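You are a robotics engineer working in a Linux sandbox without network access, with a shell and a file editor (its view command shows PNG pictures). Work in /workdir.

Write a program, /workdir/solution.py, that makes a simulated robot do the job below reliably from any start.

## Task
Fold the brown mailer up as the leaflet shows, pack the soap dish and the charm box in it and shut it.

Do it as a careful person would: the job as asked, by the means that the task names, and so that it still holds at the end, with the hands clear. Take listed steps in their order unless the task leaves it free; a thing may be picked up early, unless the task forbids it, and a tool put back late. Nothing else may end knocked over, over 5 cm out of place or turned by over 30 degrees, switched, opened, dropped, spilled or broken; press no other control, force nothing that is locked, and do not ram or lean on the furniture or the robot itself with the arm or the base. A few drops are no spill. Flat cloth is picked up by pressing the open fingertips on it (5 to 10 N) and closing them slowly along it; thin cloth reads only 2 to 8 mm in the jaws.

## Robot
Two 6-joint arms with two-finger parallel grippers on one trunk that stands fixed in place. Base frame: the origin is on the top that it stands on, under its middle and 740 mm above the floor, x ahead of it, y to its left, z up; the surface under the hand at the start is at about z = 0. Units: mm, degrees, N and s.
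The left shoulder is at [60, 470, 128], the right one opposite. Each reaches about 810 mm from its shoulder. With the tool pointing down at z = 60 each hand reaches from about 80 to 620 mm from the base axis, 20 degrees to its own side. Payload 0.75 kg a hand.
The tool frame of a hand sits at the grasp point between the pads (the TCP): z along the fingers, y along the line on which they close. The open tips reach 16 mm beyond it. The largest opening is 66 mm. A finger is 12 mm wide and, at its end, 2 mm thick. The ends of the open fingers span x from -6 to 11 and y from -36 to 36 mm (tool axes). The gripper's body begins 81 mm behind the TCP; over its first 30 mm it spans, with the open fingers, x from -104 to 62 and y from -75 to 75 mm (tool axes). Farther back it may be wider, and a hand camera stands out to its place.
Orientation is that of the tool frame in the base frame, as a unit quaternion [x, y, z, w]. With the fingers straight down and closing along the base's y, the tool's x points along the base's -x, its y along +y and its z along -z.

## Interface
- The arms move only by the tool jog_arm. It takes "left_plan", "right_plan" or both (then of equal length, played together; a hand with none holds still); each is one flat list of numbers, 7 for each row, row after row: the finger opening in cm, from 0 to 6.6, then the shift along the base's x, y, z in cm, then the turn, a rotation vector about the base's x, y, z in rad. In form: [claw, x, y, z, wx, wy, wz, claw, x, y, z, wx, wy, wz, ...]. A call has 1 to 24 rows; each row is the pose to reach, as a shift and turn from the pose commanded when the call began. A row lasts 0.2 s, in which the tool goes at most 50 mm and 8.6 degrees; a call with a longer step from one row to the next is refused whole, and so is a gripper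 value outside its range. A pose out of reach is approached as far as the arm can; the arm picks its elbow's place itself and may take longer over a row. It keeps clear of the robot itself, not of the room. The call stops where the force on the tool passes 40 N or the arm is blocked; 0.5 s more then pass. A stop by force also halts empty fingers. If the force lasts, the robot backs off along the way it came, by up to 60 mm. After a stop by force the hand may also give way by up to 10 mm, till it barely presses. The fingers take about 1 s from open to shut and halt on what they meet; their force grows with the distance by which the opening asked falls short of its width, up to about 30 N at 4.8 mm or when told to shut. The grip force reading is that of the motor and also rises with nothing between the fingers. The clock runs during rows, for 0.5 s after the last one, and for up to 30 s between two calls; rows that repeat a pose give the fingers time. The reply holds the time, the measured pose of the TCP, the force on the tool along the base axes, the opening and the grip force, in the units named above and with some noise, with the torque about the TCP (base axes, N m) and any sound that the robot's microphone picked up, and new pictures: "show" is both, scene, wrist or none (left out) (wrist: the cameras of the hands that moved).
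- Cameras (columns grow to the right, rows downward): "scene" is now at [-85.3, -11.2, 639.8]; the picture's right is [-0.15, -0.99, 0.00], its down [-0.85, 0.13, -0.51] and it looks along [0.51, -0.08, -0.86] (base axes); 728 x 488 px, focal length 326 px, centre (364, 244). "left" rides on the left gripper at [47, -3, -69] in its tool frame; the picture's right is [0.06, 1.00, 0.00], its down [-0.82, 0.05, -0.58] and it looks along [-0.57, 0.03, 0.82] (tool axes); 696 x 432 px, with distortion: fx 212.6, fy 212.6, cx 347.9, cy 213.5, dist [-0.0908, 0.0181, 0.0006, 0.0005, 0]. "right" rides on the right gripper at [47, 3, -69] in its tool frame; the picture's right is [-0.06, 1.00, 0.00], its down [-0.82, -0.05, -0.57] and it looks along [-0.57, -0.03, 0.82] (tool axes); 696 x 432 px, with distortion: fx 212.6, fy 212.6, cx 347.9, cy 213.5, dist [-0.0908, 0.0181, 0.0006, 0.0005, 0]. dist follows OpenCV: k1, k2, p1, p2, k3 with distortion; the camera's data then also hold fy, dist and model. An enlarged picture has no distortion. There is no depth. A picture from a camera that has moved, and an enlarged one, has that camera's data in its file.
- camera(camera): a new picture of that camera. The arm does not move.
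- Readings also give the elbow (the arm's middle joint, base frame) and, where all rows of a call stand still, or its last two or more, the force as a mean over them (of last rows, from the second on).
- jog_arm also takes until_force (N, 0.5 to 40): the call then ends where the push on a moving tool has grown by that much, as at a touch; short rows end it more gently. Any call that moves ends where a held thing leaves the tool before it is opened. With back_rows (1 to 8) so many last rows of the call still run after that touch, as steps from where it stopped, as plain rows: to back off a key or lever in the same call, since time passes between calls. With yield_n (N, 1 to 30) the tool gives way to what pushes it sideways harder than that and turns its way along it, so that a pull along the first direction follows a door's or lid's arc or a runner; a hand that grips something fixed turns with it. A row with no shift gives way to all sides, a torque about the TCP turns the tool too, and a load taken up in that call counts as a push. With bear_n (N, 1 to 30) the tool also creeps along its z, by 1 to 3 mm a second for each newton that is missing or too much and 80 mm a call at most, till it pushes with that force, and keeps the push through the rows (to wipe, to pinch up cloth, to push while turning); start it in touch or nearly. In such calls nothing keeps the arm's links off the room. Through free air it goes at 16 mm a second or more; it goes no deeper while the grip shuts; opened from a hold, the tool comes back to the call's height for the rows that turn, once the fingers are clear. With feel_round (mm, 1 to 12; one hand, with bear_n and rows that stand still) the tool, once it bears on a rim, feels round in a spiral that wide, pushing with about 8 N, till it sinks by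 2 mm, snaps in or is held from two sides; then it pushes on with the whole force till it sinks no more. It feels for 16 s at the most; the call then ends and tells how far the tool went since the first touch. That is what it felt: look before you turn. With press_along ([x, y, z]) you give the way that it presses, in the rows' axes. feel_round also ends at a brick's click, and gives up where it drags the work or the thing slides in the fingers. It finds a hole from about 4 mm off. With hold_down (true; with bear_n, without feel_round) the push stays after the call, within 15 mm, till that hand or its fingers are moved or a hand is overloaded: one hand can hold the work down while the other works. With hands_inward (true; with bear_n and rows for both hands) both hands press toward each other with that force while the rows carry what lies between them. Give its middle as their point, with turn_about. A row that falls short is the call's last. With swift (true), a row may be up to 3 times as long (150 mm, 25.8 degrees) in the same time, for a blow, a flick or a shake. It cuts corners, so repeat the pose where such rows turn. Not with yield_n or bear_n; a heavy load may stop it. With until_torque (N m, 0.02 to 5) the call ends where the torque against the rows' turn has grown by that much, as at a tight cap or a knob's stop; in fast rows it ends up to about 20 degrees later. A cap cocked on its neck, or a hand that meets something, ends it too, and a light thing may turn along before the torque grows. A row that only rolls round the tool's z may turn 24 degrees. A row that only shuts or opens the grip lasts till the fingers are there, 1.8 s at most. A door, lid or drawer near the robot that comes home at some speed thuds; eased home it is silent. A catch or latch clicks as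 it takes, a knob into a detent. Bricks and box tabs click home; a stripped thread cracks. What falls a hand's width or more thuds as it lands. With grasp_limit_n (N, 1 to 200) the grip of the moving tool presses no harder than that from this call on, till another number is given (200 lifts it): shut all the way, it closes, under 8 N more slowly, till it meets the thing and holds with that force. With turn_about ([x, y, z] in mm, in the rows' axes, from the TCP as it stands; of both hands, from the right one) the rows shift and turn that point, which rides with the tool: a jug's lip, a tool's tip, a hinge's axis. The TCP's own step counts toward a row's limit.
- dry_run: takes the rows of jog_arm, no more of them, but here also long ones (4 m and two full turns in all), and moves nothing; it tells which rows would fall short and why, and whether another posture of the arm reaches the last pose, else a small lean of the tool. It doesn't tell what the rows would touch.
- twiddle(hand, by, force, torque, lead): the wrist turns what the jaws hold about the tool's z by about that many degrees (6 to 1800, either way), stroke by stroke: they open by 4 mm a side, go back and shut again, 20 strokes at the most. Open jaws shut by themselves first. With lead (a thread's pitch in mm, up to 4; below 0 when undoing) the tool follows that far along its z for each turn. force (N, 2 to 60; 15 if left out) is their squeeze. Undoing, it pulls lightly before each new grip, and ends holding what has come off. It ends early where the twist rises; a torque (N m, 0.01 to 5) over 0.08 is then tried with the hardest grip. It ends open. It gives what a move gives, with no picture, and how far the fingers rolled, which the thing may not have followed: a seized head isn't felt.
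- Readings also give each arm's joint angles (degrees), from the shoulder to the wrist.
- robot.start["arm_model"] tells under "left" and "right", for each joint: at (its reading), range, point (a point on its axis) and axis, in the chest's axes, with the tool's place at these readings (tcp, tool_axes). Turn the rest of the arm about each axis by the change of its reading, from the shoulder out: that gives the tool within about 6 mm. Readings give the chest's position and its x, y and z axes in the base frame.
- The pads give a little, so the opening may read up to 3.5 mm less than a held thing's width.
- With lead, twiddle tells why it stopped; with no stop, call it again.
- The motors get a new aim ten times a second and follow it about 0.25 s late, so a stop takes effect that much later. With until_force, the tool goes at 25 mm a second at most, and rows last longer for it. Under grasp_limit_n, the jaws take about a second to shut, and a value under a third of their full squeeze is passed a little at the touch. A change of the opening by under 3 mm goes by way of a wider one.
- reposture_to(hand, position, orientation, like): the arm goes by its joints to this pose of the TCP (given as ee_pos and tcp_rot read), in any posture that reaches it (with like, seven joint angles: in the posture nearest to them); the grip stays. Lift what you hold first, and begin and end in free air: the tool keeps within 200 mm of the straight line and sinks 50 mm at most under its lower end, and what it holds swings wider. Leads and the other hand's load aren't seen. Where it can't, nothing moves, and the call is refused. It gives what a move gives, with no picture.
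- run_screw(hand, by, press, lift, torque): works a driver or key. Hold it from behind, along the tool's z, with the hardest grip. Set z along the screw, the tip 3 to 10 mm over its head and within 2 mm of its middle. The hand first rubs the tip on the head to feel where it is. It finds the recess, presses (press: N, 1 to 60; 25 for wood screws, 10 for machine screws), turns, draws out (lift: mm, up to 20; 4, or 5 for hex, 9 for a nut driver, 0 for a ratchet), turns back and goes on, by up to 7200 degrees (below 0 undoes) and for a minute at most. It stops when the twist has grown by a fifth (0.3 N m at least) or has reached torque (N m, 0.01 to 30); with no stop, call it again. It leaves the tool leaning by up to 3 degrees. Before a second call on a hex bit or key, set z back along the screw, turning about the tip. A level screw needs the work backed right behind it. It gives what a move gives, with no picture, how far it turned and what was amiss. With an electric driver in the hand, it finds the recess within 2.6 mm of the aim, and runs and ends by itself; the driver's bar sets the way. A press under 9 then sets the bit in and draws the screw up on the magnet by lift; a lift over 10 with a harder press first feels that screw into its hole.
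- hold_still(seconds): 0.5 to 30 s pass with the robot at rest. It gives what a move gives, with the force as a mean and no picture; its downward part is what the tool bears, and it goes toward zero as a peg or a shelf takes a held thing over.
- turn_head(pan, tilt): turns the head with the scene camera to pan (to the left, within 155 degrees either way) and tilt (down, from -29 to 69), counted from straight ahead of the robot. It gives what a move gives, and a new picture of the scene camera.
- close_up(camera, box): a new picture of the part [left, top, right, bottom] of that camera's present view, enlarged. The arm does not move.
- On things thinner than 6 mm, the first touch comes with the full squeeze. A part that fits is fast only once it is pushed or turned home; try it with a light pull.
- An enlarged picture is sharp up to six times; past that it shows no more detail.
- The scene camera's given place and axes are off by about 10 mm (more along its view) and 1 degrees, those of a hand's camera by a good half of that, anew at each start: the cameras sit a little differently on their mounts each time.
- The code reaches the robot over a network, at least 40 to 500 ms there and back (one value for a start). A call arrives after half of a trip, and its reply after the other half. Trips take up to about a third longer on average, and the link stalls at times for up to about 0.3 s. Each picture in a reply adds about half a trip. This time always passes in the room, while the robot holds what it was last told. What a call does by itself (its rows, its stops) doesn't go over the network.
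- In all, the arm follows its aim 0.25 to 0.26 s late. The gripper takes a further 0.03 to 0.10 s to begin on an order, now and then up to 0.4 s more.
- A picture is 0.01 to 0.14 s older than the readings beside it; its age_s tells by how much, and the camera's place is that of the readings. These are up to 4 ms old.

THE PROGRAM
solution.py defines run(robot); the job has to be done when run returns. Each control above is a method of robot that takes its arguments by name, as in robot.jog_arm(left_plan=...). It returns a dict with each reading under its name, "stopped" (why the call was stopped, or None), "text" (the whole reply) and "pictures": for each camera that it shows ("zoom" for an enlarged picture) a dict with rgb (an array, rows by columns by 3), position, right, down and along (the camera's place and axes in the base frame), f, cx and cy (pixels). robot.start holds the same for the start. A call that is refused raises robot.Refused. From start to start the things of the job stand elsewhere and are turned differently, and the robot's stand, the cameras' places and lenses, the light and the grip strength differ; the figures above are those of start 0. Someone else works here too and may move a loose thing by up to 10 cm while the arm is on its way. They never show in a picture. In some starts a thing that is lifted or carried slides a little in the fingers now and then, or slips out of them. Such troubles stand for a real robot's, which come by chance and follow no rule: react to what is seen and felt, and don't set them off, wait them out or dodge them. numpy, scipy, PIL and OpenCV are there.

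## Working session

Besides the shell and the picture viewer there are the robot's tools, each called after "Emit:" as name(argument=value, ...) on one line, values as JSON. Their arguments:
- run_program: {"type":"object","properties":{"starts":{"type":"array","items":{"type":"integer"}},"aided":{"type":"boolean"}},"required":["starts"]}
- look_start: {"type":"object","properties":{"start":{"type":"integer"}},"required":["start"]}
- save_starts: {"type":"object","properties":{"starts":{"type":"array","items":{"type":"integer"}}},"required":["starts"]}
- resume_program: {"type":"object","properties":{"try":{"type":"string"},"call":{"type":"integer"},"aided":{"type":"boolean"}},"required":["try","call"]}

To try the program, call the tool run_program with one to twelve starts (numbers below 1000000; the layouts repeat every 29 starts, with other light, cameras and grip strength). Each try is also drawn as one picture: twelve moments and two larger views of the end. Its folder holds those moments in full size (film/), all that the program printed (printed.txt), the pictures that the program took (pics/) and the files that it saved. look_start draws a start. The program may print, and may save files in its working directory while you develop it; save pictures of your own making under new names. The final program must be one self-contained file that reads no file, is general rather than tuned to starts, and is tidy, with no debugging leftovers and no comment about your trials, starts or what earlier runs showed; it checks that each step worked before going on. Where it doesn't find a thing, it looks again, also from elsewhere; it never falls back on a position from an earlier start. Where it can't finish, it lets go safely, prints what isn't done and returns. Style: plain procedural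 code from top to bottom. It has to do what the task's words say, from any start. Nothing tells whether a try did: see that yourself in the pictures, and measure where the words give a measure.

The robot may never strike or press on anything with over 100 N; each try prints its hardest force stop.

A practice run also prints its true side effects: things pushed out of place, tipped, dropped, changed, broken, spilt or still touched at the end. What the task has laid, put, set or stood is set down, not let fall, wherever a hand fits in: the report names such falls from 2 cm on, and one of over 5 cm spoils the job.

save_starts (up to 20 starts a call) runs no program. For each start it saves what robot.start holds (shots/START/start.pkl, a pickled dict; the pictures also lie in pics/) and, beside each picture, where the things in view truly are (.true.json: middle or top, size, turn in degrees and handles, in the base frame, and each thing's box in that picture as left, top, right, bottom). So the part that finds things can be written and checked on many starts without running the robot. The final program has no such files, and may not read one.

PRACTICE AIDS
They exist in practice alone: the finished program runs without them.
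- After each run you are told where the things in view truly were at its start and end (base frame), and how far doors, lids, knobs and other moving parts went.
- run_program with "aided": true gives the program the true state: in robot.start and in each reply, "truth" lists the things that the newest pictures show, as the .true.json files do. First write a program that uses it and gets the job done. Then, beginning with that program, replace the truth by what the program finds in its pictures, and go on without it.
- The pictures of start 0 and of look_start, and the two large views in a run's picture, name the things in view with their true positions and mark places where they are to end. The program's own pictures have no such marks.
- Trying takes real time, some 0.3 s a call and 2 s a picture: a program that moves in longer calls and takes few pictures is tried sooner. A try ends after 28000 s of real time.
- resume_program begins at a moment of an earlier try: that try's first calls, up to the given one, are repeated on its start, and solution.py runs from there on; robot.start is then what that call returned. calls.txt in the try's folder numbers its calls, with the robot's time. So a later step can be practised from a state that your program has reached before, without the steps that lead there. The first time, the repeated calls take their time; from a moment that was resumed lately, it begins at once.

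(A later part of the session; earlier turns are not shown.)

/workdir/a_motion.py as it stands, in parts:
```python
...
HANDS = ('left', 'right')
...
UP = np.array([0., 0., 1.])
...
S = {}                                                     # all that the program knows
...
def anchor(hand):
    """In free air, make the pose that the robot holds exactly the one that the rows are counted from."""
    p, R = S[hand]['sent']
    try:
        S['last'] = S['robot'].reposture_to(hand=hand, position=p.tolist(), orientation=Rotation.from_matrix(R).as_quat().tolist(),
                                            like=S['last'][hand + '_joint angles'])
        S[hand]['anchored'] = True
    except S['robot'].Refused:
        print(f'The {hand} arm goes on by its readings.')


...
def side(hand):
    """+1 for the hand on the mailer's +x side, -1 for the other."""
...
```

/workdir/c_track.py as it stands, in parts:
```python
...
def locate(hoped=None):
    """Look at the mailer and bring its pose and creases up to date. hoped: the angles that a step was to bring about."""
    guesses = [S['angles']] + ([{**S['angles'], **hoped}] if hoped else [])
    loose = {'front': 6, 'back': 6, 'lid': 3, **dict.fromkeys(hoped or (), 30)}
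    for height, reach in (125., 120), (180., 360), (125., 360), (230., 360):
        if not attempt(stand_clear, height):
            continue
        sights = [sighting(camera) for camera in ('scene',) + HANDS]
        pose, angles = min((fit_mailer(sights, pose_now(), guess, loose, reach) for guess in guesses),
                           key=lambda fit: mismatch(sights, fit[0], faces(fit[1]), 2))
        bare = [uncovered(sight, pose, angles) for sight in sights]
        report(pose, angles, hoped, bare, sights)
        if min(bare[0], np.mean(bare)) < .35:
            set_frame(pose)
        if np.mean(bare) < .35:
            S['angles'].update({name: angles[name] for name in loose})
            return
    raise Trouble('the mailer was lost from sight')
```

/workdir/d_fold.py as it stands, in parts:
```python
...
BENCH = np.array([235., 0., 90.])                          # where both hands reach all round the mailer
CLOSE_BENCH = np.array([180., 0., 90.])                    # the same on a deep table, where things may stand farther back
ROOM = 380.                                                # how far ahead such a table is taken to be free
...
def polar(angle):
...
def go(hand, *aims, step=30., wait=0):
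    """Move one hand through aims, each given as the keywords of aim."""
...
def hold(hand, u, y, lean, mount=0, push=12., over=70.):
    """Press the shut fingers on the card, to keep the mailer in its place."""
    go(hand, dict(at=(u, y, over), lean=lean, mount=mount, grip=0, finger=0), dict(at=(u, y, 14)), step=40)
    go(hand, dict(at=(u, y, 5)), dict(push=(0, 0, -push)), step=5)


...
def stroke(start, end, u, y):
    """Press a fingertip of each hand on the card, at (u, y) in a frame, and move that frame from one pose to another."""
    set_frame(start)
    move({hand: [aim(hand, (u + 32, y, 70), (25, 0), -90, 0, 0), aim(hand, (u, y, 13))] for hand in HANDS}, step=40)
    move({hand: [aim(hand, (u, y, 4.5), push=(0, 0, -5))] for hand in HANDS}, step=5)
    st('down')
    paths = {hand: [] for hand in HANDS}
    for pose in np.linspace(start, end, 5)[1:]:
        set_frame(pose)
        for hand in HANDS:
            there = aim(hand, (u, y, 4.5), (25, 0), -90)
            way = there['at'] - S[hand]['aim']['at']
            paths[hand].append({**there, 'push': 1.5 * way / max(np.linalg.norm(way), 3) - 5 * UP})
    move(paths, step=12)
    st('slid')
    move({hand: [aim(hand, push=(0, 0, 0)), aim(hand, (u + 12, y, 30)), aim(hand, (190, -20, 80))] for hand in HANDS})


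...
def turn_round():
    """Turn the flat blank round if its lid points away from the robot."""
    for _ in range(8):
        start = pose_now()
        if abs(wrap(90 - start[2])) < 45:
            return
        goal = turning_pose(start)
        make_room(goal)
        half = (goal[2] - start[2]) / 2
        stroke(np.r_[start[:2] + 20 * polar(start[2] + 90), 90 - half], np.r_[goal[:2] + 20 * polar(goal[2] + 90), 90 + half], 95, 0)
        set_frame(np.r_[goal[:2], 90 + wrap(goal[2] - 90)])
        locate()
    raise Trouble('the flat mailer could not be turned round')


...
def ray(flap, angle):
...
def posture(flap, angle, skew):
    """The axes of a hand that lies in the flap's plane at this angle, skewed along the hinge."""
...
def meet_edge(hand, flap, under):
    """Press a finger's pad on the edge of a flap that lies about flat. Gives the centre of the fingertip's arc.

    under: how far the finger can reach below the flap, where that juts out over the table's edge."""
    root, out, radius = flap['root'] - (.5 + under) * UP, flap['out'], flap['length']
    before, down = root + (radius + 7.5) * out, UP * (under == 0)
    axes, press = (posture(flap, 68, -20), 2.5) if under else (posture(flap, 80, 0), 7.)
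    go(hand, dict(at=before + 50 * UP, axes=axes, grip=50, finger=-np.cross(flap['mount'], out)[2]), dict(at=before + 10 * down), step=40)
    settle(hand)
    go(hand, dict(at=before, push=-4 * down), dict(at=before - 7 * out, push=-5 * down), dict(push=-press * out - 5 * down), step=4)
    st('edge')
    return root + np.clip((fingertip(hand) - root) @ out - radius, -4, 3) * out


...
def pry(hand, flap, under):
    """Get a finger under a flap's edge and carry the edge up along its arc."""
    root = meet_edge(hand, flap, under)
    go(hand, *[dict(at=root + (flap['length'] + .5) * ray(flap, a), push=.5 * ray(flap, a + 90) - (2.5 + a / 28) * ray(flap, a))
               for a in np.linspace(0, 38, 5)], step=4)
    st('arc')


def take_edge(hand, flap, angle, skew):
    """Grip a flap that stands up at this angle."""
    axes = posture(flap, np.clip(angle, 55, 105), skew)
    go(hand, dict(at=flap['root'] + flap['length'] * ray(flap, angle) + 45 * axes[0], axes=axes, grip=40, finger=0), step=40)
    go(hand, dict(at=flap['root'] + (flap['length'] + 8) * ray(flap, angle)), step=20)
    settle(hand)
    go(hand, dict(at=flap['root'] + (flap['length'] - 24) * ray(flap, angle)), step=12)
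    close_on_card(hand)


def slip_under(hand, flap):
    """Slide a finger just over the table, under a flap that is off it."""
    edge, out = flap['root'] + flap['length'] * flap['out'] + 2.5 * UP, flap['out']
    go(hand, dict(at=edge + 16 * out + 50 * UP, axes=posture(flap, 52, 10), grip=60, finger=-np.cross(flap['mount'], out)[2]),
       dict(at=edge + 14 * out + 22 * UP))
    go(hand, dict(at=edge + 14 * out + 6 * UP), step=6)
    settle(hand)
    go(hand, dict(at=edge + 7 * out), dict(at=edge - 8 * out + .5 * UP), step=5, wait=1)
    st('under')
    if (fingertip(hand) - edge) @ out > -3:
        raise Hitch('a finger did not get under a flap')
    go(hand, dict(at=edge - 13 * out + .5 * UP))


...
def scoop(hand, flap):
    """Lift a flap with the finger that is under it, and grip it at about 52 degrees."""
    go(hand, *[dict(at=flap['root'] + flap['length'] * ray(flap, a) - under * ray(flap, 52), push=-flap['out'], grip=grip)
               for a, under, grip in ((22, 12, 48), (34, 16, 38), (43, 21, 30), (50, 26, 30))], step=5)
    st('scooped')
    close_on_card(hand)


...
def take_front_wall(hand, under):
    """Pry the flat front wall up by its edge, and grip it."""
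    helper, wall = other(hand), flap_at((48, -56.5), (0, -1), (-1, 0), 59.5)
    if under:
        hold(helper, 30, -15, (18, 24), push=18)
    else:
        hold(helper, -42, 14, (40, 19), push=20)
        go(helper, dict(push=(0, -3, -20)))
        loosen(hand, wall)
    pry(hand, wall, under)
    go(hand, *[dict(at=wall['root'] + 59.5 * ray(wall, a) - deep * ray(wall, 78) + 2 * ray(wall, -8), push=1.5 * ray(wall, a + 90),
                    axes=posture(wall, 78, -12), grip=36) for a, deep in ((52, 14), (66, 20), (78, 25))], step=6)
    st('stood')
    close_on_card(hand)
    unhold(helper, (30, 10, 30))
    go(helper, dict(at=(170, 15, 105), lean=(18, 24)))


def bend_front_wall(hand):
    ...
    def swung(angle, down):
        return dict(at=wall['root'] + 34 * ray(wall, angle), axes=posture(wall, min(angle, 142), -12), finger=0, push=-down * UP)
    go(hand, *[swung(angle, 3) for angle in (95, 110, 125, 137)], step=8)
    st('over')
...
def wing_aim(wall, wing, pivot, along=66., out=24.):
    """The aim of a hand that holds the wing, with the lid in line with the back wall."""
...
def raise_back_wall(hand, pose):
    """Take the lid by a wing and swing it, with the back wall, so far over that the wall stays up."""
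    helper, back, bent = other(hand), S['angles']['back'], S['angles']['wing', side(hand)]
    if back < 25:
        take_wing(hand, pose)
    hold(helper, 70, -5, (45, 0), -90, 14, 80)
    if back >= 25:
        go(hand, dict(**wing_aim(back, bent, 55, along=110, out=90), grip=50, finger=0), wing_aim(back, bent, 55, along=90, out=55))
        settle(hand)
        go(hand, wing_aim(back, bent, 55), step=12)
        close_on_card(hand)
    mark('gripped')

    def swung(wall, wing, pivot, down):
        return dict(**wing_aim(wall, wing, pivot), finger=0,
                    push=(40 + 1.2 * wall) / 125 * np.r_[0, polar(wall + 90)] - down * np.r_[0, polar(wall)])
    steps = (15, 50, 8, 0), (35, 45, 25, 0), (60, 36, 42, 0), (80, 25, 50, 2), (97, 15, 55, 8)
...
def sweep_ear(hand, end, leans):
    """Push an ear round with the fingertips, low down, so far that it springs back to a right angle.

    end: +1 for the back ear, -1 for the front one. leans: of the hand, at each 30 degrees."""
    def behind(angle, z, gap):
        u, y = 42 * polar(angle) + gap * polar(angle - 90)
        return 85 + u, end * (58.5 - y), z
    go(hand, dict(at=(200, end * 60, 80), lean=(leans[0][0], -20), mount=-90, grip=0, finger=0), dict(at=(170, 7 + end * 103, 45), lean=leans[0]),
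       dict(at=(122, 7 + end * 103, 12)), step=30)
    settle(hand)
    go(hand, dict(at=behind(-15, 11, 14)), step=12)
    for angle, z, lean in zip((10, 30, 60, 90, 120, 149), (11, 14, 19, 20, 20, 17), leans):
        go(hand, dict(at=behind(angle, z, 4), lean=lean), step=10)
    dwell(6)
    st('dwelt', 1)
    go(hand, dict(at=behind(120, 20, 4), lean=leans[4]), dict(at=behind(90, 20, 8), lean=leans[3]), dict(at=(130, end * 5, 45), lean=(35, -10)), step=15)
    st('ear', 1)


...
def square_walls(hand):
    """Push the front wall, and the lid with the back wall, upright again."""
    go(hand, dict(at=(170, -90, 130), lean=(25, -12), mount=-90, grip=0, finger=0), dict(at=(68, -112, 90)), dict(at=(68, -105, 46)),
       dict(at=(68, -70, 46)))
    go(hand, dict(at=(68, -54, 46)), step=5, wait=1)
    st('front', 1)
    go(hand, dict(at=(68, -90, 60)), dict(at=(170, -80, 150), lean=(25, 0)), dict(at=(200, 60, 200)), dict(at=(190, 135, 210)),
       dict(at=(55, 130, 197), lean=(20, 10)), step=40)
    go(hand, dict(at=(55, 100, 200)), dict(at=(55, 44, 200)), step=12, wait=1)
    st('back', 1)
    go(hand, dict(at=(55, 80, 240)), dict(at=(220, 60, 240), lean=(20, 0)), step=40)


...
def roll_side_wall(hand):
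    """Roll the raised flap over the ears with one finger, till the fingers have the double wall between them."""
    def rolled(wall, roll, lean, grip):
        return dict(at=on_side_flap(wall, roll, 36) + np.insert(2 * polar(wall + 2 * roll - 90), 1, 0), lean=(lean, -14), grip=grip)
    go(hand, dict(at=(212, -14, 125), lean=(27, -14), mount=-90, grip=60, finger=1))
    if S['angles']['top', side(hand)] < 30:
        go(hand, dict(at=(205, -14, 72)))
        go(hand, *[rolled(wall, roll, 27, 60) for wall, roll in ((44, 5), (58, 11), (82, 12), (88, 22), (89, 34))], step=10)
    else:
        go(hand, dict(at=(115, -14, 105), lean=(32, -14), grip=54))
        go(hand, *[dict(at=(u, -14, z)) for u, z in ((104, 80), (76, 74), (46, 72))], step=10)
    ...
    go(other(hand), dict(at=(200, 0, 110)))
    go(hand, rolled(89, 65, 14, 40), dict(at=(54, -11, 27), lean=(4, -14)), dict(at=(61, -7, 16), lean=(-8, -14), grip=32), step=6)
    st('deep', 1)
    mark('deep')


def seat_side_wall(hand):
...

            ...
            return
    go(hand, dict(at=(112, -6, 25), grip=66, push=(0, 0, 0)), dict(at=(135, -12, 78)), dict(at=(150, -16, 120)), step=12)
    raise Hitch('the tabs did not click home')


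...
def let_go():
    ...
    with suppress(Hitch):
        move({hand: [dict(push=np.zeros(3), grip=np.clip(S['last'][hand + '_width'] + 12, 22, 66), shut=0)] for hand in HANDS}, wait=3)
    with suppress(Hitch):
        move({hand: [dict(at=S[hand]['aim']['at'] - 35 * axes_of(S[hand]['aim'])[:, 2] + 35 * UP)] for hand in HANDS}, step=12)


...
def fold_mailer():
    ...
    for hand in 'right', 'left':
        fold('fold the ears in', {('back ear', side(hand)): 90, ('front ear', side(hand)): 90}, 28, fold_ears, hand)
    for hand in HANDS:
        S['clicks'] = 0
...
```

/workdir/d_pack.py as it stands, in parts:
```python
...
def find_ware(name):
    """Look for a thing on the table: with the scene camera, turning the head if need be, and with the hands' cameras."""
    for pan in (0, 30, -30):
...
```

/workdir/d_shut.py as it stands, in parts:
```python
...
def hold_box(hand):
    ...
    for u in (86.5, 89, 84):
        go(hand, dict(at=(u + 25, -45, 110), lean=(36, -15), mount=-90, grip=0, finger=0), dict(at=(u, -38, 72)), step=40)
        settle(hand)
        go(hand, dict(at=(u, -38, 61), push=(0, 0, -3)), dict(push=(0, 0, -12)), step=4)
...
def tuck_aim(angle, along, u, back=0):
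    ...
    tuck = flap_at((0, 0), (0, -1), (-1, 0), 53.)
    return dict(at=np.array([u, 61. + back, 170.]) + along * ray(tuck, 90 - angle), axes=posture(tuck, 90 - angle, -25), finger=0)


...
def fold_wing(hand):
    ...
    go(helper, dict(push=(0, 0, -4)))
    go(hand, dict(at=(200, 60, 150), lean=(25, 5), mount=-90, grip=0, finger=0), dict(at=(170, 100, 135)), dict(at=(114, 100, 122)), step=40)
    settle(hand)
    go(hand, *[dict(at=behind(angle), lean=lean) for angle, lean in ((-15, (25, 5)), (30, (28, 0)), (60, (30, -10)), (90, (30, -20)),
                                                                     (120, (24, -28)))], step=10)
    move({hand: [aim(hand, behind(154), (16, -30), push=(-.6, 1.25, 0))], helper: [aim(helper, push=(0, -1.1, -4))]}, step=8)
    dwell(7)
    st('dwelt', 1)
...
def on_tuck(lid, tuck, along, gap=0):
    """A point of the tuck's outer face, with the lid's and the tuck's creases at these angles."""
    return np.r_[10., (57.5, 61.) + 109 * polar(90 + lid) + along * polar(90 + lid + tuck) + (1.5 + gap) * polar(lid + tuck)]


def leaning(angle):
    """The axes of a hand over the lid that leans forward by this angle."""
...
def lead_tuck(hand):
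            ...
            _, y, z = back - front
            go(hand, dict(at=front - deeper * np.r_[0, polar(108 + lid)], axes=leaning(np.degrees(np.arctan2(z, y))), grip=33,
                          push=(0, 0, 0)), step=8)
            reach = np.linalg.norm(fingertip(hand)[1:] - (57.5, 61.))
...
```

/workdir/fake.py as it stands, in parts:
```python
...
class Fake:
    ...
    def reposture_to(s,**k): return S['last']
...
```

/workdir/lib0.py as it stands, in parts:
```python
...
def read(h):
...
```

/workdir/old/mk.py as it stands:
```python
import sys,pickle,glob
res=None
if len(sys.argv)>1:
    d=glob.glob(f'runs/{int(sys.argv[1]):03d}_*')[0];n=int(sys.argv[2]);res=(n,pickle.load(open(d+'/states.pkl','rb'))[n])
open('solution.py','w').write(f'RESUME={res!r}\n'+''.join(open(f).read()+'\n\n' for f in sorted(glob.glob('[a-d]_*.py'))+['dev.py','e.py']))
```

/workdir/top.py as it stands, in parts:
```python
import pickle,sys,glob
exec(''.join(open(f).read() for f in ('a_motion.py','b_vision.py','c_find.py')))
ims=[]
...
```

```bash
cd /workdir && mkdir -p old/c14 && cp [a-d]_*.py old/c14/ && cat > wrap14.py <<'EOF'
import ast
R = {
'a_motion.py': [
("""        S['last'] = S['robot'].reposture_to(hand=hand, position=p.tolist(), orientation=Rotation.from_matrix(R).as_quat().tolist(),
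                                            like=S['last'][hand + '_joint angles'])""",
"""        S['last'] = S['robot'].reposture_to(hand=hand, position=p.tolist(),
                                            orientation=Rotation.from_matrix(R).as_quat().tolist(),
                                            like=S['last'][hand + '_joint angles'])"""),
],
'c_track.py': [
("Look at the mailer and bring its pose and creases up to date. hoped: the angles that a step was to bring about.",
 "Look at the mailer and bring its pose and creases up to date. hoped: the angles that a step was to give."),
],
'd_fold.py': [
("# the same on a deep table, where things may stand farther back", "# the same on a deep table, with things at its back"),
("Press a fingertip of each hand on the card, at (u, y) in a frame, and move that frame from one pose to another.",
 "Press a fingertip of each hand on the card, at (u, y) in a frame, and move the frame from pose to pose."),
("""85"""*0+"""90 - half], np.r_[goal[:2] + 20 * polar(goal[2] + 90), 90 + half], 95, 0)""",
 """90 - half],
               np.r_[goal[:2] + 20 * polar(goal[2] + 90), 90 + half], 95, 0)"""),
("""finger=-np.cross(flap['mount'], out)[2]), dict(at=before + 10 * down), step=40)""",
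 """finger=-np.cross(flap['mount'], out)[2]),
       dict(at=before + 10 * down), step=40)"""),
("""dict(at=before - 7 * out, push=-5 * down), dict(push=-press * out - 5 * down), step=4)""",
 """dict(at=before - 7 * out, push=-5 * down),
       dict(push=-press * out - 5 * down), step=4)"""),
("""(flap['length'] + .5) * ray(flap, a), push=.5 * ray(flap, a + 90) - (2.5 + a / 28) * ray(flap, a))
               for a in np.linspace(0, 38, 5)], step=4)""",
 """(flap['length'] + .5) * ray(flap, a),
                    push=.5 * ray(flap, a + 90) - (2.5 + a / 28) * ray(flap, a))
               for a in np.linspace(0, 38, 5)], step=4)"""),
("""45 * axes[0], axes=axes, grip=40, finger=0), step=40)""",
 """45 * axes[0], axes=axes, grip=40, finger=0),
       step=40)"""),
("""grip=60, finger=-np.cross(flap['mount'], out)[2]),
       dict(at=edge + 14 * out + 22 * UP))""",
 """grip=60,
                  finger=-np.cross(flap['mount'], out)[2]), dict(at=edge + 14 * out + 22 * UP))"""),
("""- under * ray(flap, 52), push=-flap['out'], grip=grip)
""", """- under * ray(flap, 52),
                    push=-flap['out'], grip=grip)
"""),
("""2 * ray(wall, -8), push=1.5 * ray(wall, a + 90),
                    axes=posture(wall, 78, -12), grip=36) for a, deep in""",
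 """2 * ray(wall, -8),
                    push=1.5 * ray(wall, a + 90), axes=posture(wall, 78, -12), grip=36)
               for a, deep in"""),
("""axes=posture(wall, min(angle, 142), -12), finger=0, push=-down * UP)""",
 """axes=posture(wall, min(angle, 142), -12), finger=0,
                    push=-down * UP)"""),
("""grip=50, finger=0), wing_aim(back, bent, 55, along=90, out=55))""",
 """grip=50, finger=0),
           wing_aim(back, bent, 55, along=90, out=55))"""),
("""grip=0, finger=0), dict(at=(170, 7 + end * 103, 45), lean=leans[0]),
       dict(at=(122,""", """grip=0, finger=0),
       dict(at=(170, 7 + end * 103, 45), lean=leans[0]), dict(at=(122,"""),
("""lean=leans[3]), dict(at=(130, end * 5, 45)""", """lean=leans[3]),
       dict(at=(130, end * 5, 45)"""),
("""dict(at=(68, -112, 90)), dict(at=(68, -105, 46)),
       dict(at=(68, -70, 46)))""", """dict(at=(68, -112, 90)),
       dict(at=(68, -105, 46)), dict(at=(68, -70, 46)))"""),
("""dict(at=(200, 60, 200)), dict(at=(190, 135, 210)),
       dict(at=(55, 130, 197)""", """dict(at=(200, 60, 200)),
       dict(at=(190, 135, 210)), dict(at=(55, 130, 197)"""),
("""1, 0), lean=(lean, -14), grip=grip)""", """1, 0),
                    lean=(lean, -14), grip=grip)"""),
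("""for wall, roll in ((44, 5), (58, 11), (82, 12), (88, 22), (89, 34))], step=10)""",
 """for wall, roll in ((44, 5), (58, 11), (82, 12), (88, 22), (89, 34))],
           step=10)"""),
("""lean=(4, -14)), dict(at=(61, -7, 16)""", """lean=(4, -14)),
       dict(at=(61, -7, 16)"""),
("""dict(at=(135, -12, 78)), dict(at=(150, -16, 120)), step=12)""", """dict(at=(135, -12, 78)),
       dict(at=(150, -16, 120)), step=12)"""),
("""22, 66), shut=0)] for hand in HANDS}, wait=3)""", """22, 66), shut=0)]
              for hand in HANDS}, wait=3)"""),
("""+ 35 * UP)] for hand in HANDS}, step=12)""", """+ 35 * UP)]
              for hand in HANDS}, step=12)"""),
("""('front ear', side(hand)): 90}, 28, fold_ears, hand)""", """('front ear', side(hand)): 90}, 28,
             fold_ears, hand)"""),
],
'd_pack.py': [
("Look for a thing on the table: with the scene camera, turning the head if need be, and with the hands' cameras.",
 "Look for a thing on the table with all cameras, turning the head and moving the hands if need be."),
],
'd_shut.py': [
("""dict(at=(u, -38, 72)), step=40)""", """dict(at=(u, -38, 72)),
           step=40)"""),
("""along * ray(tuck, 90 - angle), axes=posture""", """along * ray(tuck, 90 - angle),
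                axes=posture"""),
("""dict(at=(170, 100, 135)), dict(at=(114, 100, 122))""", """dict(at=(170, 100, 135)),
       dict(at=(114, 100, 122))"""),
("""    go(hand, *[dict(at=behind(angle), lean=lean) for angle, lean in ((-15, (25, 5)), (30, (28, 0)), (60, (30, -10)), (90, (30, -20)),
                                                                     (120, (24, -28)))], step=10)""",
 """    go(hand, *[dict(at=behind(angle), lean=lean) for angle, lean in
               ((-15, (25, 5)), (30, (28, 0)), (60, (30, -10)), (90, (30, -20)), (120, (24, -28)))], step=10)"""),
("""push=(-.6, 1.25, 0))], helper:""", """push=(-.6, 1.25, 0))],
          helper:"""),
("""along * polar(90 + lid + tuck) + (1.5 + gap) * polar(lid + tuck)]""", """along * polar(90 + lid + tuck)
                 + (1.5 + gap) * polar(lid + tuck)]"""),
("""axes=leaning(np.degrees(np.arctan2(z, y))), grip=33,
                          push=(0, 0, 0))""", """axes=leaning(np.degrees(np.arctan2(z, y))),
                          grip=33, push=(0, 0, 0))"""),
],
}
def strip(t):
    for n in ast.walk(t):
        if isinstance(n,(ast.FunctionDef,ast.ClassDef,ast.Module)) and ast.get_docstring(n): n.body[0].value.value=''
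    return ast.dump(t)
for f, reps in R.items():
    s0 = s = open(f).read()
    for a, b in reps:
        assert s.count(a) == 1, (f, a, s.count(a))
        s = s.replace(a, b)
    assert strip(ast.parse(s0)) == strip(ast.parse(s)), f
    open(f, 'w').write(s)
EOF
python3 wrap14.py && awk 'length>120 {print FILENAME":"FNR": "length}' [a-d]_*.py; python3 mk.py && timeout 500 python3 fake.py 2>&1 | tail -8; cat fake.py | head -60
```

```text
mark ('surveyed',) 5; edge 370.0
mark ('turn the mailer round',) 11; mark ('clear the way',) 12; mark ('front gripped',) 49; mark ('raise the front wall',) 78; mark ('gripped',) 121; mark ('raise the back wall',) 165; mark ('slide the mailer within reach',) 175; mark ('fold the ears in',) 226; mark ('fold the ears in',) 277; mark ('side up',) 319; mark ('deep',) 350; mark ('fold a side wall',) 376; mark ('side up',) 419; mark ('deep',) 450; mark ('fold a side wall',) 476; mark ('packed',) 512; mark ('packed',) 545; mark ('together',) 575; mark ('fold a wing of the lid in',) 612; mark ('fold a wing of the lid in',) 648; mark ('creased',) 675; mark ('bent',) 686; mark ('entered',) 695; The mailer is folded, packed and shut.
time 723.3999999999977
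{}
# offline check of a whole dev build (joint limits, crashes): python3 fake.py [layout]
import sys,pickle,json,glob
N=int(sys.argv[1]) if sys.argv[1:] else 16
src=open('solution.py').read();exec(compile(src,'solution.py','exec'))
T=json.load(open(glob.glob(f'shots/{N}/pics/*scene.true.json')[0]));T={x['name']:np.array([*x['centre'][:2],x['yaw']],float) for x in (T if isinstance(T,list) else T['things']) if 'centre' in x and 'yaw' in x}
import traceback
PTS=np.array([(x,y,z) for z in (-81,-111) for x,y in ((-104,20),(-104,-20),(25,75),(25,-75),(-25,75),(-25,-75),(75,25),(75,-25))]+[(0,36,16),(0,-36,16)]+[(x,y,-200) for x in(-45,45) for y in(-45,45)],float)
NEAR={}
def clear(h,p,R):
    P=p+PTS@R.T;f=[x.name for x in traceback.extract_stack() if x.filename=='solution.py' and x.name not in('go','move','send','attempt','fold')]
    d={'post':(np.hypot(P[:,0]-10+.19*P[:,2],P[:,1])-25).min()}
    if N in(0,6): d['leaflet']=((400-P[:,0])*.81+P[:,2]*.59).min()
    for k,v in d.items(): NEAR[k,f[-1],f[-2]]=min(v,NEAR.get((k,f[-1],f[-2]),999))
class Fake:
    Refused=Exception
    def __init__(s): s.start=pickle.load(open(f'shots/{N}/start.pkl','rb'));s.t=0
    def jog_arm(s,**k):
        r=dict(S['last']);r['stopped']=None;r['text']='click click';r['time']=r['time']+len(k['left_plan'])/35+.8
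        for h in HANDS:
            rows=np.reshape(k[h+'_plan'],(-1,7));assert len(rows)<=24 and 0<=rows[:,0].min() and rows[:,0].max()<=6.6,rows[:,0]
            d=np.diff(np.vstack([np.zeros(7),rows]),axis=0)
            Rs=Rotation.from_rotvec(np.vstack([np.zeros(3),rows[:,4:]]));an=np.degrees((Rs[1:]*Rs[:-1].inv()).magnitude()).max()
            if np.linalg.norm(d[:,1:4],axis=1).max()>4.8 or an>8.3: note('LONG',h,np.linalg.norm(d[:,1:4],axis=1).max(),an)
            for row in rows: clear(h,S[h]['sent'][0]+row[1:4]*10,Rotation.from_rotvec(row[4:]).as_matrix()@S[h]['sent'][1])
            row=rows[-1];p0,R0=S[h]['sent'];p=p0+row[1:4]*10;R=Rotation.from_rotvec(row[4:]).as_matrix()@R0
            q=inverse(h,p,R);q=q+sag(h,q)-STICK*S[h]['way'];p,R,_=forward(h,q)
            r[h+'_ee_pos']=p;r[h+'_tcp_rot']=Rotation.from_matrix(R).as_quat();r[h+'_width']=max(2,S[h]['aim']['grip'])
        return r
    def reposture_to(s,**k): return S['last']
    def camera(s,**k): return {}
    def turn_head(s,**k): return {}
def note(*a):print(*a)
def st(*a,**k):pass
def mark(*a,**k):print('mark',a,round(S['last']['time']),end='; ')
def A(*a):return ''
def settle(*a,**k):pass
def dwell(t):S['last']['time']+=t
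def fingertip(h):return side_axes(h).T@(S[h]['aim']['at']-S['centre'])
def locate(hoped=None): stand_clear();S['angles'].update(hoped or {})
def look(c):return None,None
def ware_in(n,*a):return T[n].copy()
def survey():
    set_frame((210.,0,90));move({h:[aim(h,(115,0,60),(40,0),0,66,0)] for h in HANDS});set_frame(T['brown mailer'])
def table_edge(): return {7:318.,0:np.inf,6:np.inf}.get(N,370.)
_drag=drag
def drag(n,p,g):_drag(n,p,g);T[n][:2]=g[:2]
_put=put_in
def put_in(h,n,half):_put(h,n,half);T[n]=np.r_[S['centre'][:2]+[0,30*half*(1 if h=='left' else -1)],0.]
print=(lambda f:lambda *a,**k:None if a and str(a[0]).startswith(('   seen','   down','   width','   inside')) else f(*a,**k))(print)
run(Fake());print('time',S['last']['time'])
print({k:round(v) for k,v in NEAR.items() if v<40})
```

```bash
cd /workdir && cat b_vision.py c_find.py
```

```text
# ---------------------------------------------------------------- pictures

CARD = 3.
EAR = [(85., 60.), (133., 60.), (137.6, 64.5), (137.6, 98.3), (112.5, 111.8), (87., 113.6)]
SIDE = [(85., 58.2), (148.3, 58.2), (149.3, 53.8), (211.5, 50.4), (211.5, 40.5), (214.6, 38.5), (214.6, 20.8),
        (211.5, 18.8)]
LID = [(85., 116.), (78., 116.), (78., 118.7), (86., 119.8), (93.5, 123.5), (102., 130.3), (110., 139.), (119., 151.5),
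       (127., 164.8), (127., 201.), (78., 218.), (78., 224.5), (72.5, 227.), (72.5, 257.5), (70., 267.5),
       (62.5, 275.), (52.5, 277.5), (0., 277.5)]
HALF = ([(0., -105.), (6., -106.5), (9.5, -110.), (11., -116.), (85., -116.)] + [(x, -y) for x, y in EAR[::-1] + SIDE]
        + SIDE[::-1] + EAR + LID)
SLOT = np.array([(79.5, 17.9), (84.3, 17.9), (84.3, 41.5), (79.5, 41.5)])


def outline_lines():
    """Points along the flat blank's edges, and the outward normal at each."""
    shapes = [np.array(HALF + [(-x, y) for x, y in HALF[-2:0:-1]])]
    shapes += [(SLOT * [a, b])[::-a * b] for a in (1, -1) for b in (1, -1)]
    points, normals = [], []
    for shape in shapes:
        for a, b in zip(shape, np.roll(shape, -1, 0)):
            count = int(np.linalg.norm(b - a) * 2) + 1
            points += list(np.linspace(a, b, 2 * count + 1)[1::2])
            normals += [np.array([b[1] - a[1], a[0] - b[0]]) / np.linalg.norm(b - a)] * count
    return cKDTree(points), np.array(normals)


OUTLINE, NORMALS = outline_lines()
NEAREST = OUTLINE.query(np.mgrid[-400:400, -400:400].transpose(1, 2, 0))[1]


def off_outline(points):
    """Signed distance of points in the mailer's frame from the flat blank's outline; negative inside."""
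    cell = np.clip(np.rint(points).astype(int) + 400, 0, 799)
    k = NEAREST[cell[..., 0], cell[..., 1]]
    gap = points - OUTLINE.data[k]
    across, whole = np.sum(gap * NORMALS[k], -1), np.linalg.norm(gap, axis=-1)
    return np.where(whole > abs(across) + 1.5, np.sign(across) * whole, across)


def view_of(picture):
    """Place and axes (right, down, along) that a picture's camera is said to have."""
    axes = np.array([picture['right'], picture['down'], picture['along']], float).T
    return np.array(picture['position'], float), Rotation.from_matrix(axes).as_matrix()


def lens(picture):
    K = np.array([[picture['f'], 0, picture['cx']], [0, picture.get('fy', picture['f']), picture['cy']], [0, 0, 1.]])
    return K, np.array(picture.get('dist', np.zeros(5)), float)


def rays(picture, pixels):
    """Directions, in the camera's axes, in which pixels look."""
    flat = cv2.undistortPoints(np.array(pixels, float).reshape(-1, 1, 2), *lens(picture)).reshape(-1, 2)
    return np.c_[flat, np.ones(len(flat))]


def project(picture, view, points):
    local = (np.reshape(points, (-1, 3)) - view[0]) @ view[1]
    local[:, 2] = np.maximum(local[:, 2], 1.)
    return cv2.projectPoints(local, np.zeros(3), np.zeros(3), *lens(picture))[0].reshape(-1, 2)


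def on_level(view, directions, z):
    """Where rays meet the level plane at height z."""
    d = directions @ view[1].T
    return view[0] + d * ((z - view[0][2]) / np.minimum(d[:, 2], -.02))[:, None]


def grey_gains(rgb):
    """Gains that turn the table, the coolest of the large light areas, into a middle grey."""
    light = cv2.blur(rgb, (5, 5)).reshape(-1, 3).astype(float)
    light = light[light.min(1) > .65 * np.percentile(light.min(1), 90)]
    order = np.argsort(light[:, 0] / light[:, 2])
    return np.float32(165 / np.median(light[order[len(order) // 10:len(order) * 2 // 5]], 0))


def card_mask(rgb):
    """Pixels of the colour of brown card."""
    r, g, b = np.moveaxis(cv2.GaussianBlur(rgb.astype(np.float32), (0, 0), .8), 2, 0)
    return (r - b > .19 * r) & (r > 70) & (g - b > .35 * (r - b)) & (g - b < .85 * (r - b))


def card_edges(rgb):
    """Points on the edges of brown card, to a part of a pixel, but none along the robot's dark parts."""
    warm = cv2.GaussianBlur(rgb[..., 0].astype(np.float32) - rgb[..., 2], (0, 0), .9)
    gx, gy = cv2.Scharr(warm, cv2.CV_32F, 1, 0) / 32, cv2.Scharr(warm, cv2.CV_32F, 0, 1) / 32
    size = np.hypot(gx, gy)
    dark = cv2.morphologyEx(np.uint8(rgb.max(2) < 80), cv2.MORPH_OPEN, np.ones((7, 7)))
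    v, u = np.nonzero((size > 5) & (cv2.dilate(dark, np.ones((9, 9))) == 0))
    at, inward = np.c_[u, v], np.c_[gx[v, u], gy[v, u]] / size[v, u, None]

    def sample(image, k):
        return map_coordinates(image, (at + k * inward).T[::-1], order=1)
    before, peak, after = sample(size, -1), size[v, u], sample(size, 1)
    card = np.float32(card_mask(rgb))
    keep = (peak >= before) & (peak > after) & (sample(card, 2.5) > .9) & (sample(card, -2.5) < .6)
    shift = (after - before) / np.maximum(4 * peak - 2 * before - 2 * after, 1e-6)
    return (at + shift[:, None] * inward)[keep]


def to_mailer(points, pose):
    """Base-frame points in the frame of a mailer that lies at pose (x, y, yaw)."""
    return (points - [pose[0], pose[1], 0.]) @ turn(z=pose[2])


def nudged(view, change):
    """A camera's view shifted (mm) and turned (degrees) along its own axes."""
    return view[0] + view[1] @ change[:3], view[1] @ turn(*change[3:6])


def outline_misses(directions, view, pose):
    """How far the edge points are seen from the blank's outline, as angles in thousandths."""
    points = on_level(view, directions, CARD)
    reach = np.linalg.norm(points - view[0], axis=1)
    return 1000 * off_outline(to_mailer(points, pose)[:, :2]) / reach * np.sqrt(np.minimum(view[0][2] / reach * 1.5, 1))


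def robust_fit(misses, start, spread, scales):
    """Least squares that ignores misses far over the scale, with a prior of this spread about zero."""
    x = np.array(start, float)
    for scale in scales:
        for _ in range(4):
            r = misses(x)
            J = np.array([misses(x + 1e-7 * s * e) - r for s, e in zip(spread, np.eye(len(x)))]).T / 1e-7
            w = 1 / (1 + (r / scale) ** 2) ** 2 / scale ** 2 / 4
            H = (J.T * w) @ J + np.eye(len(x))
            x -= spread * np.linalg.solve(H, (J.T * w) @ r + x / spread)
    return x
# ---------------------------------------------------------------- finding the blank, and the arms' errors

def picture_of(camera):
    """A new picture, with the camera's colour cast taken out."""
    picture = S['robot'].camera(camera=camera)['pictures'][camera]
    gains = S.setdefault(camera + ' gains', grey_gains(picture['rgb']))
    return {**picture, 'rgb': picture['rgb'] * gains}


def from_above(picture, view, image, z, middle, cells, cell):
    """An image of the picture's size, laid on the level z: rows run along y and columns along x."""
    x, y = np.meshgrid(*[m + (np.arange(cells) - cells // 2) * cell for m in middle])
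    points = np.c_[x.ravel(), y.ravel(), np.full(x.size, z)]
    pixels = np.float32(project(picture, view, points))
    local = (points - view[0]) @ view[1]
    pixels[np.hypot(local[:, 0], local[:, 1]) > 2 * local[:, 2]] = -9
    return cv2.remap(image, pixels.reshape(cells, cells, 2), None, cv2.INTER_LINEAR)


def rough_pose(picture, view, middle, reach, yaws):
    """The pose, within reach of middle, at which the blank best covers the brown of a picture."""
    half, cell = 75, 4.
    cells = 2 * (half + int(reach / cell)) + 1
    brown = np.float32(card_mask(picture['rgb']))
    seen = from_above(picture, view, brown - (picture['rgb'].min(2) > 90) * (1 - brown), CARD, middle, cells, cell)
    grid = np.dstack(np.meshgrid(*[(np.arange(2 * half + 1) - half) * cell] * 2))
    best = (-np.inf,)
    for yaw in yaws:
        off = off_outline(grid @ turn(z=yaw)[:2, :2])
        match = cv2.matchTemplate(seen, np.float32((off < 0) * 2. - (off < 30)), cv2.TM_CCORR)
        row, column = np.unravel_index(match.argmax(), match.shape)
        best = max(best, (match.max(), *(middle + (np.array([column, row]) - len(match) // 2) * cell), yaw))
    return np.array(best[1:])


def edge_rays(picture, view, pose, within):
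    """Rays to those edges of card that lie near the blank's outline."""
    directions = rays(picture, card_edges(picture['rgb']))
    near = abs(off_outline(to_mailer(on_level(view, directions, CARD), pose)[:, :2])) < within
    return directions[near][::max(1, near.sum() // 300)]


def blank_in(picture):
    """The flat blank's pose and the scene camera's error, or None."""
    view = view_of(picture)
    rough = rough_pose(picture, view, np.array([170., 0.]), 260, range(-180, 180, 3))
    directions = edge_rays(picture, view, rough, 20)
    if len(directions) < 150:
        return None

    def misses(x):
        return outline_misses(directions, nudged(view, x), rough + x[6:])
    x = robust_fit(misses, np.zeros(9), np.array([8, 8, 14, 1, 1, 1, 30, 30, 10.]), (20, 10, 5, 3, 2))
    return (rough + x[6:], x[:6]) if np.mean(abs(misses(x)) < 4) > .6 else None


def seat_of(hand):
    """Where the hand's camera is said to sit, in the tool's frame."""
    start = S['robot'].start
    p, R = np.array(start[hand + '_ee_pos']), Rotation.from_quat(start[hand + '_tcp_rot']).as_matrix()
    place, axes = view_of(start['pictures'][hand])
    return R.T @ (place - p), R.T @ axes


def joints_in(hand, picture):
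    """Joint angles at which a hand's picture was taken."""
    (place, axes), seat = view_of(picture), S[hand]['seat']
    return inverse(hand, place - axes @ seat[1].T @ seat[0], axes @ seat[1].T)


def hand_view(hand, q, errors):
    (p, R), seat = true_pose(hand, q, errors), nudged(S[hand]['seat'], errors[9:])
    return p + R @ seat[0], R @ seat[1]


def look(camera):
    """A new picture, and where its camera truly is."""
    picture = picture_of(camera)
    if camera == 'scene':
        return picture, nudged(view_of(picture), S['scene error'])
    return picture, hand_view(camera, joints_in(camera, picture), S[camera]['errors'])


def tip_marks(pictures):
    """For both open fingers, the column of the tip's innermost corner and the row of its topmost one."""
    bright = cv2.resize(np.max([p['rgb'].max(2) for p in pictures], 0)[140:230], None, fx=4, fy=4)
    dark = cv2.morphologyEx(np.uint8(bright < .58 * np.median(bright[:, 1240:1540])), cv2.MORPH_OPEN, np.ones((3, 3)))
    marks = []
    for first, inner in ((920, np.max), (1400, np.min)):
        rows, columns = np.nonzero(dark[:, first:first + 460])
        marks += [(inner(columns) + first - 1.5) / 4, (rows.min() - 1.5) / 4 + 140] if len(rows) else [np.nan] * 2
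    return np.array(marks)


def arm_errors(hand, pictures, pose):
    """Fit an arm's errors to its camera's pictures of the flat blank and of its own fingertips."""
    spread = np.array([2., 2, 2, 2, 2, 3, 20, 20, 2, 4, 4, 4, .7, .7, .7])
    corners = np.array([TIP + [x, y, 0.] for y in (-34., 34.) for x in (-4.9, 4.9)])
    marks, views, errors = tip_marks(pictures), [], np.zeros(15)

    def misses(x):
        tips = project(pictures[0], nudged(S[hand]['seat'], x[9:]), corners)[range(4), [0, 1, 0, 1]] - marks
        tips = np.nan_to_num([(tips[0] + tips[2]) / 2, tips[1], tips[3]])
        return np.concatenate([np.repeat(tips, 50)]
                              + [outline_misses(d, hand_view(hand, q, x), pose) for q, d in views])
    for picture in pictures:
        q = joints_in(hand, picture)
        views.append((q, edge_rays(picture, hand_view(hand, q, errors), pose, 15 if views else 60)))
        errors = robust_fit(misses, errors, spread, (20, 8) if views[1:] else (120, 60, 30, 15, 8))
    errors = robust_fit(misses, errors, spread, (5, 3))
    return errors, np.mean(abs(misses(errors)) < 6)


def set_frame(pose):
    S['centre'], S['yaw'] = np.array([pose[0], pose[1], 0.]), pose[2]


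def pose_now():
    return np.array([*S['centre'][:2], S['yaw']])


def find_blank():
    """Find the flat blank with the scene camera, turning the head if need be."""
    for pan, tilt in ((0, 66), (-20, 66), (20, 66), (0, 52)):
        S['robot'].turn_head(pan=pan, tilt=tilt)
        picture = picture_of('scene')
        found = blank_in(picture)
        if found:
            return picture, found[0]
    raise Trouble('the flat mailer was not found')


def survey():
    """Find the blank, and learn from pictures of it how far the arms and cameras are off."""
    set_frame((210., 0., 90.))
    move({hand: [aim(hand, (220, 0, 200), (0, 0), 0, 66, 0)] for hand in HANDS}, step=40)
    for _ in range(3):
        scene, pose = find_blank()
        set_frame((210., np.clip(pose[1], -70, 70), 90.))
        pictures = {hand: [] for hand in HANDS}
        for at, lean, mount in (((200, 0, 190), (0, 0), 0), ((150, 60, 90), (25, 0), -70), ((130, 80, 65), (20, 25), 0),
                                ((150, 0, 110), (10, 0), 0), ((130, -70, 80), (10, -10), 70),
                                ((115, 0, 60), (40, 0), 0)):
            move({hand: [aim(hand, at, lean, mount)] for hand in HANDS}, step=40, wait=2)
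            for hand in HANDS:
                pictures[hand].append(picture_of(hand))
        fits = {hand: arm_errors(hand, pictures[hand], pose) for hand in HANDS}
        note(pose, fits)
        if min(share for _, share in fits.values()) > .75:
            break
        move({hand: [aim(hand, (220, 0, 200), (0, 0), 0)] for hand in HANDS}, step=40)
    else:
        raise Trouble('the hand cameras could not be matched to the mailer')
    shift = np.r_[np.mean([errors[6:8] for errors, _ in fits.values()], 0), 0.]
    for hand in HANDS:
        S[hand]['errors'] = fits[hand][0] - np.r_[np.zeros(6), shift, np.zeros(6)]
        adopt(hand)
    view, error = view_of(scene), blank_in(scene)[1]
    S['scene error'] = error - np.r_[shift @ view[1], 0., 0., 0.]
    set_frame(pose - shift)


def prepare(robot):
    S.update(robot=robot, last=robot.start, clicks=0, angles=dict.fromkeys(PANELS, 0.))
    for hand in HANDS:
        S[hand] = dict(errors=np.zeros(15), seat=seat_of(hand), bias=np.zeros(6))
        adopt(hand)
        resync(hand)
        anchor(hand)


def table_edge():
    """How far ahead the table reaches."""
    picture, view = look('scene')
    level = from_above(picture, view, picture['rgb'].max(2), 0., (350., 0.), 151, 3.)
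    light = np.percentile(level, 70, axis=0)
    drop = light[:-4] - np.maximum(light[4:], np.roll(light, -14)[:-4])
    k = np.argmax(np.convolve(drop[:-12], [1, 1, 1], 'same'))
    return 350. + 3 * (k + 2 - 75) if drop[k] > 25 and light[k + 4] < 135 else np.inf
```

```bash
cd /workdir && python3 mk.py final && python3 -m py_compile solution.py && grep -nE "\b(st|mark|note|extra|report|begin)\(" solution.py; wc -l solution.py; cp solution.py old/c14/solution_A.py
```

```text
1654 solution.py
```

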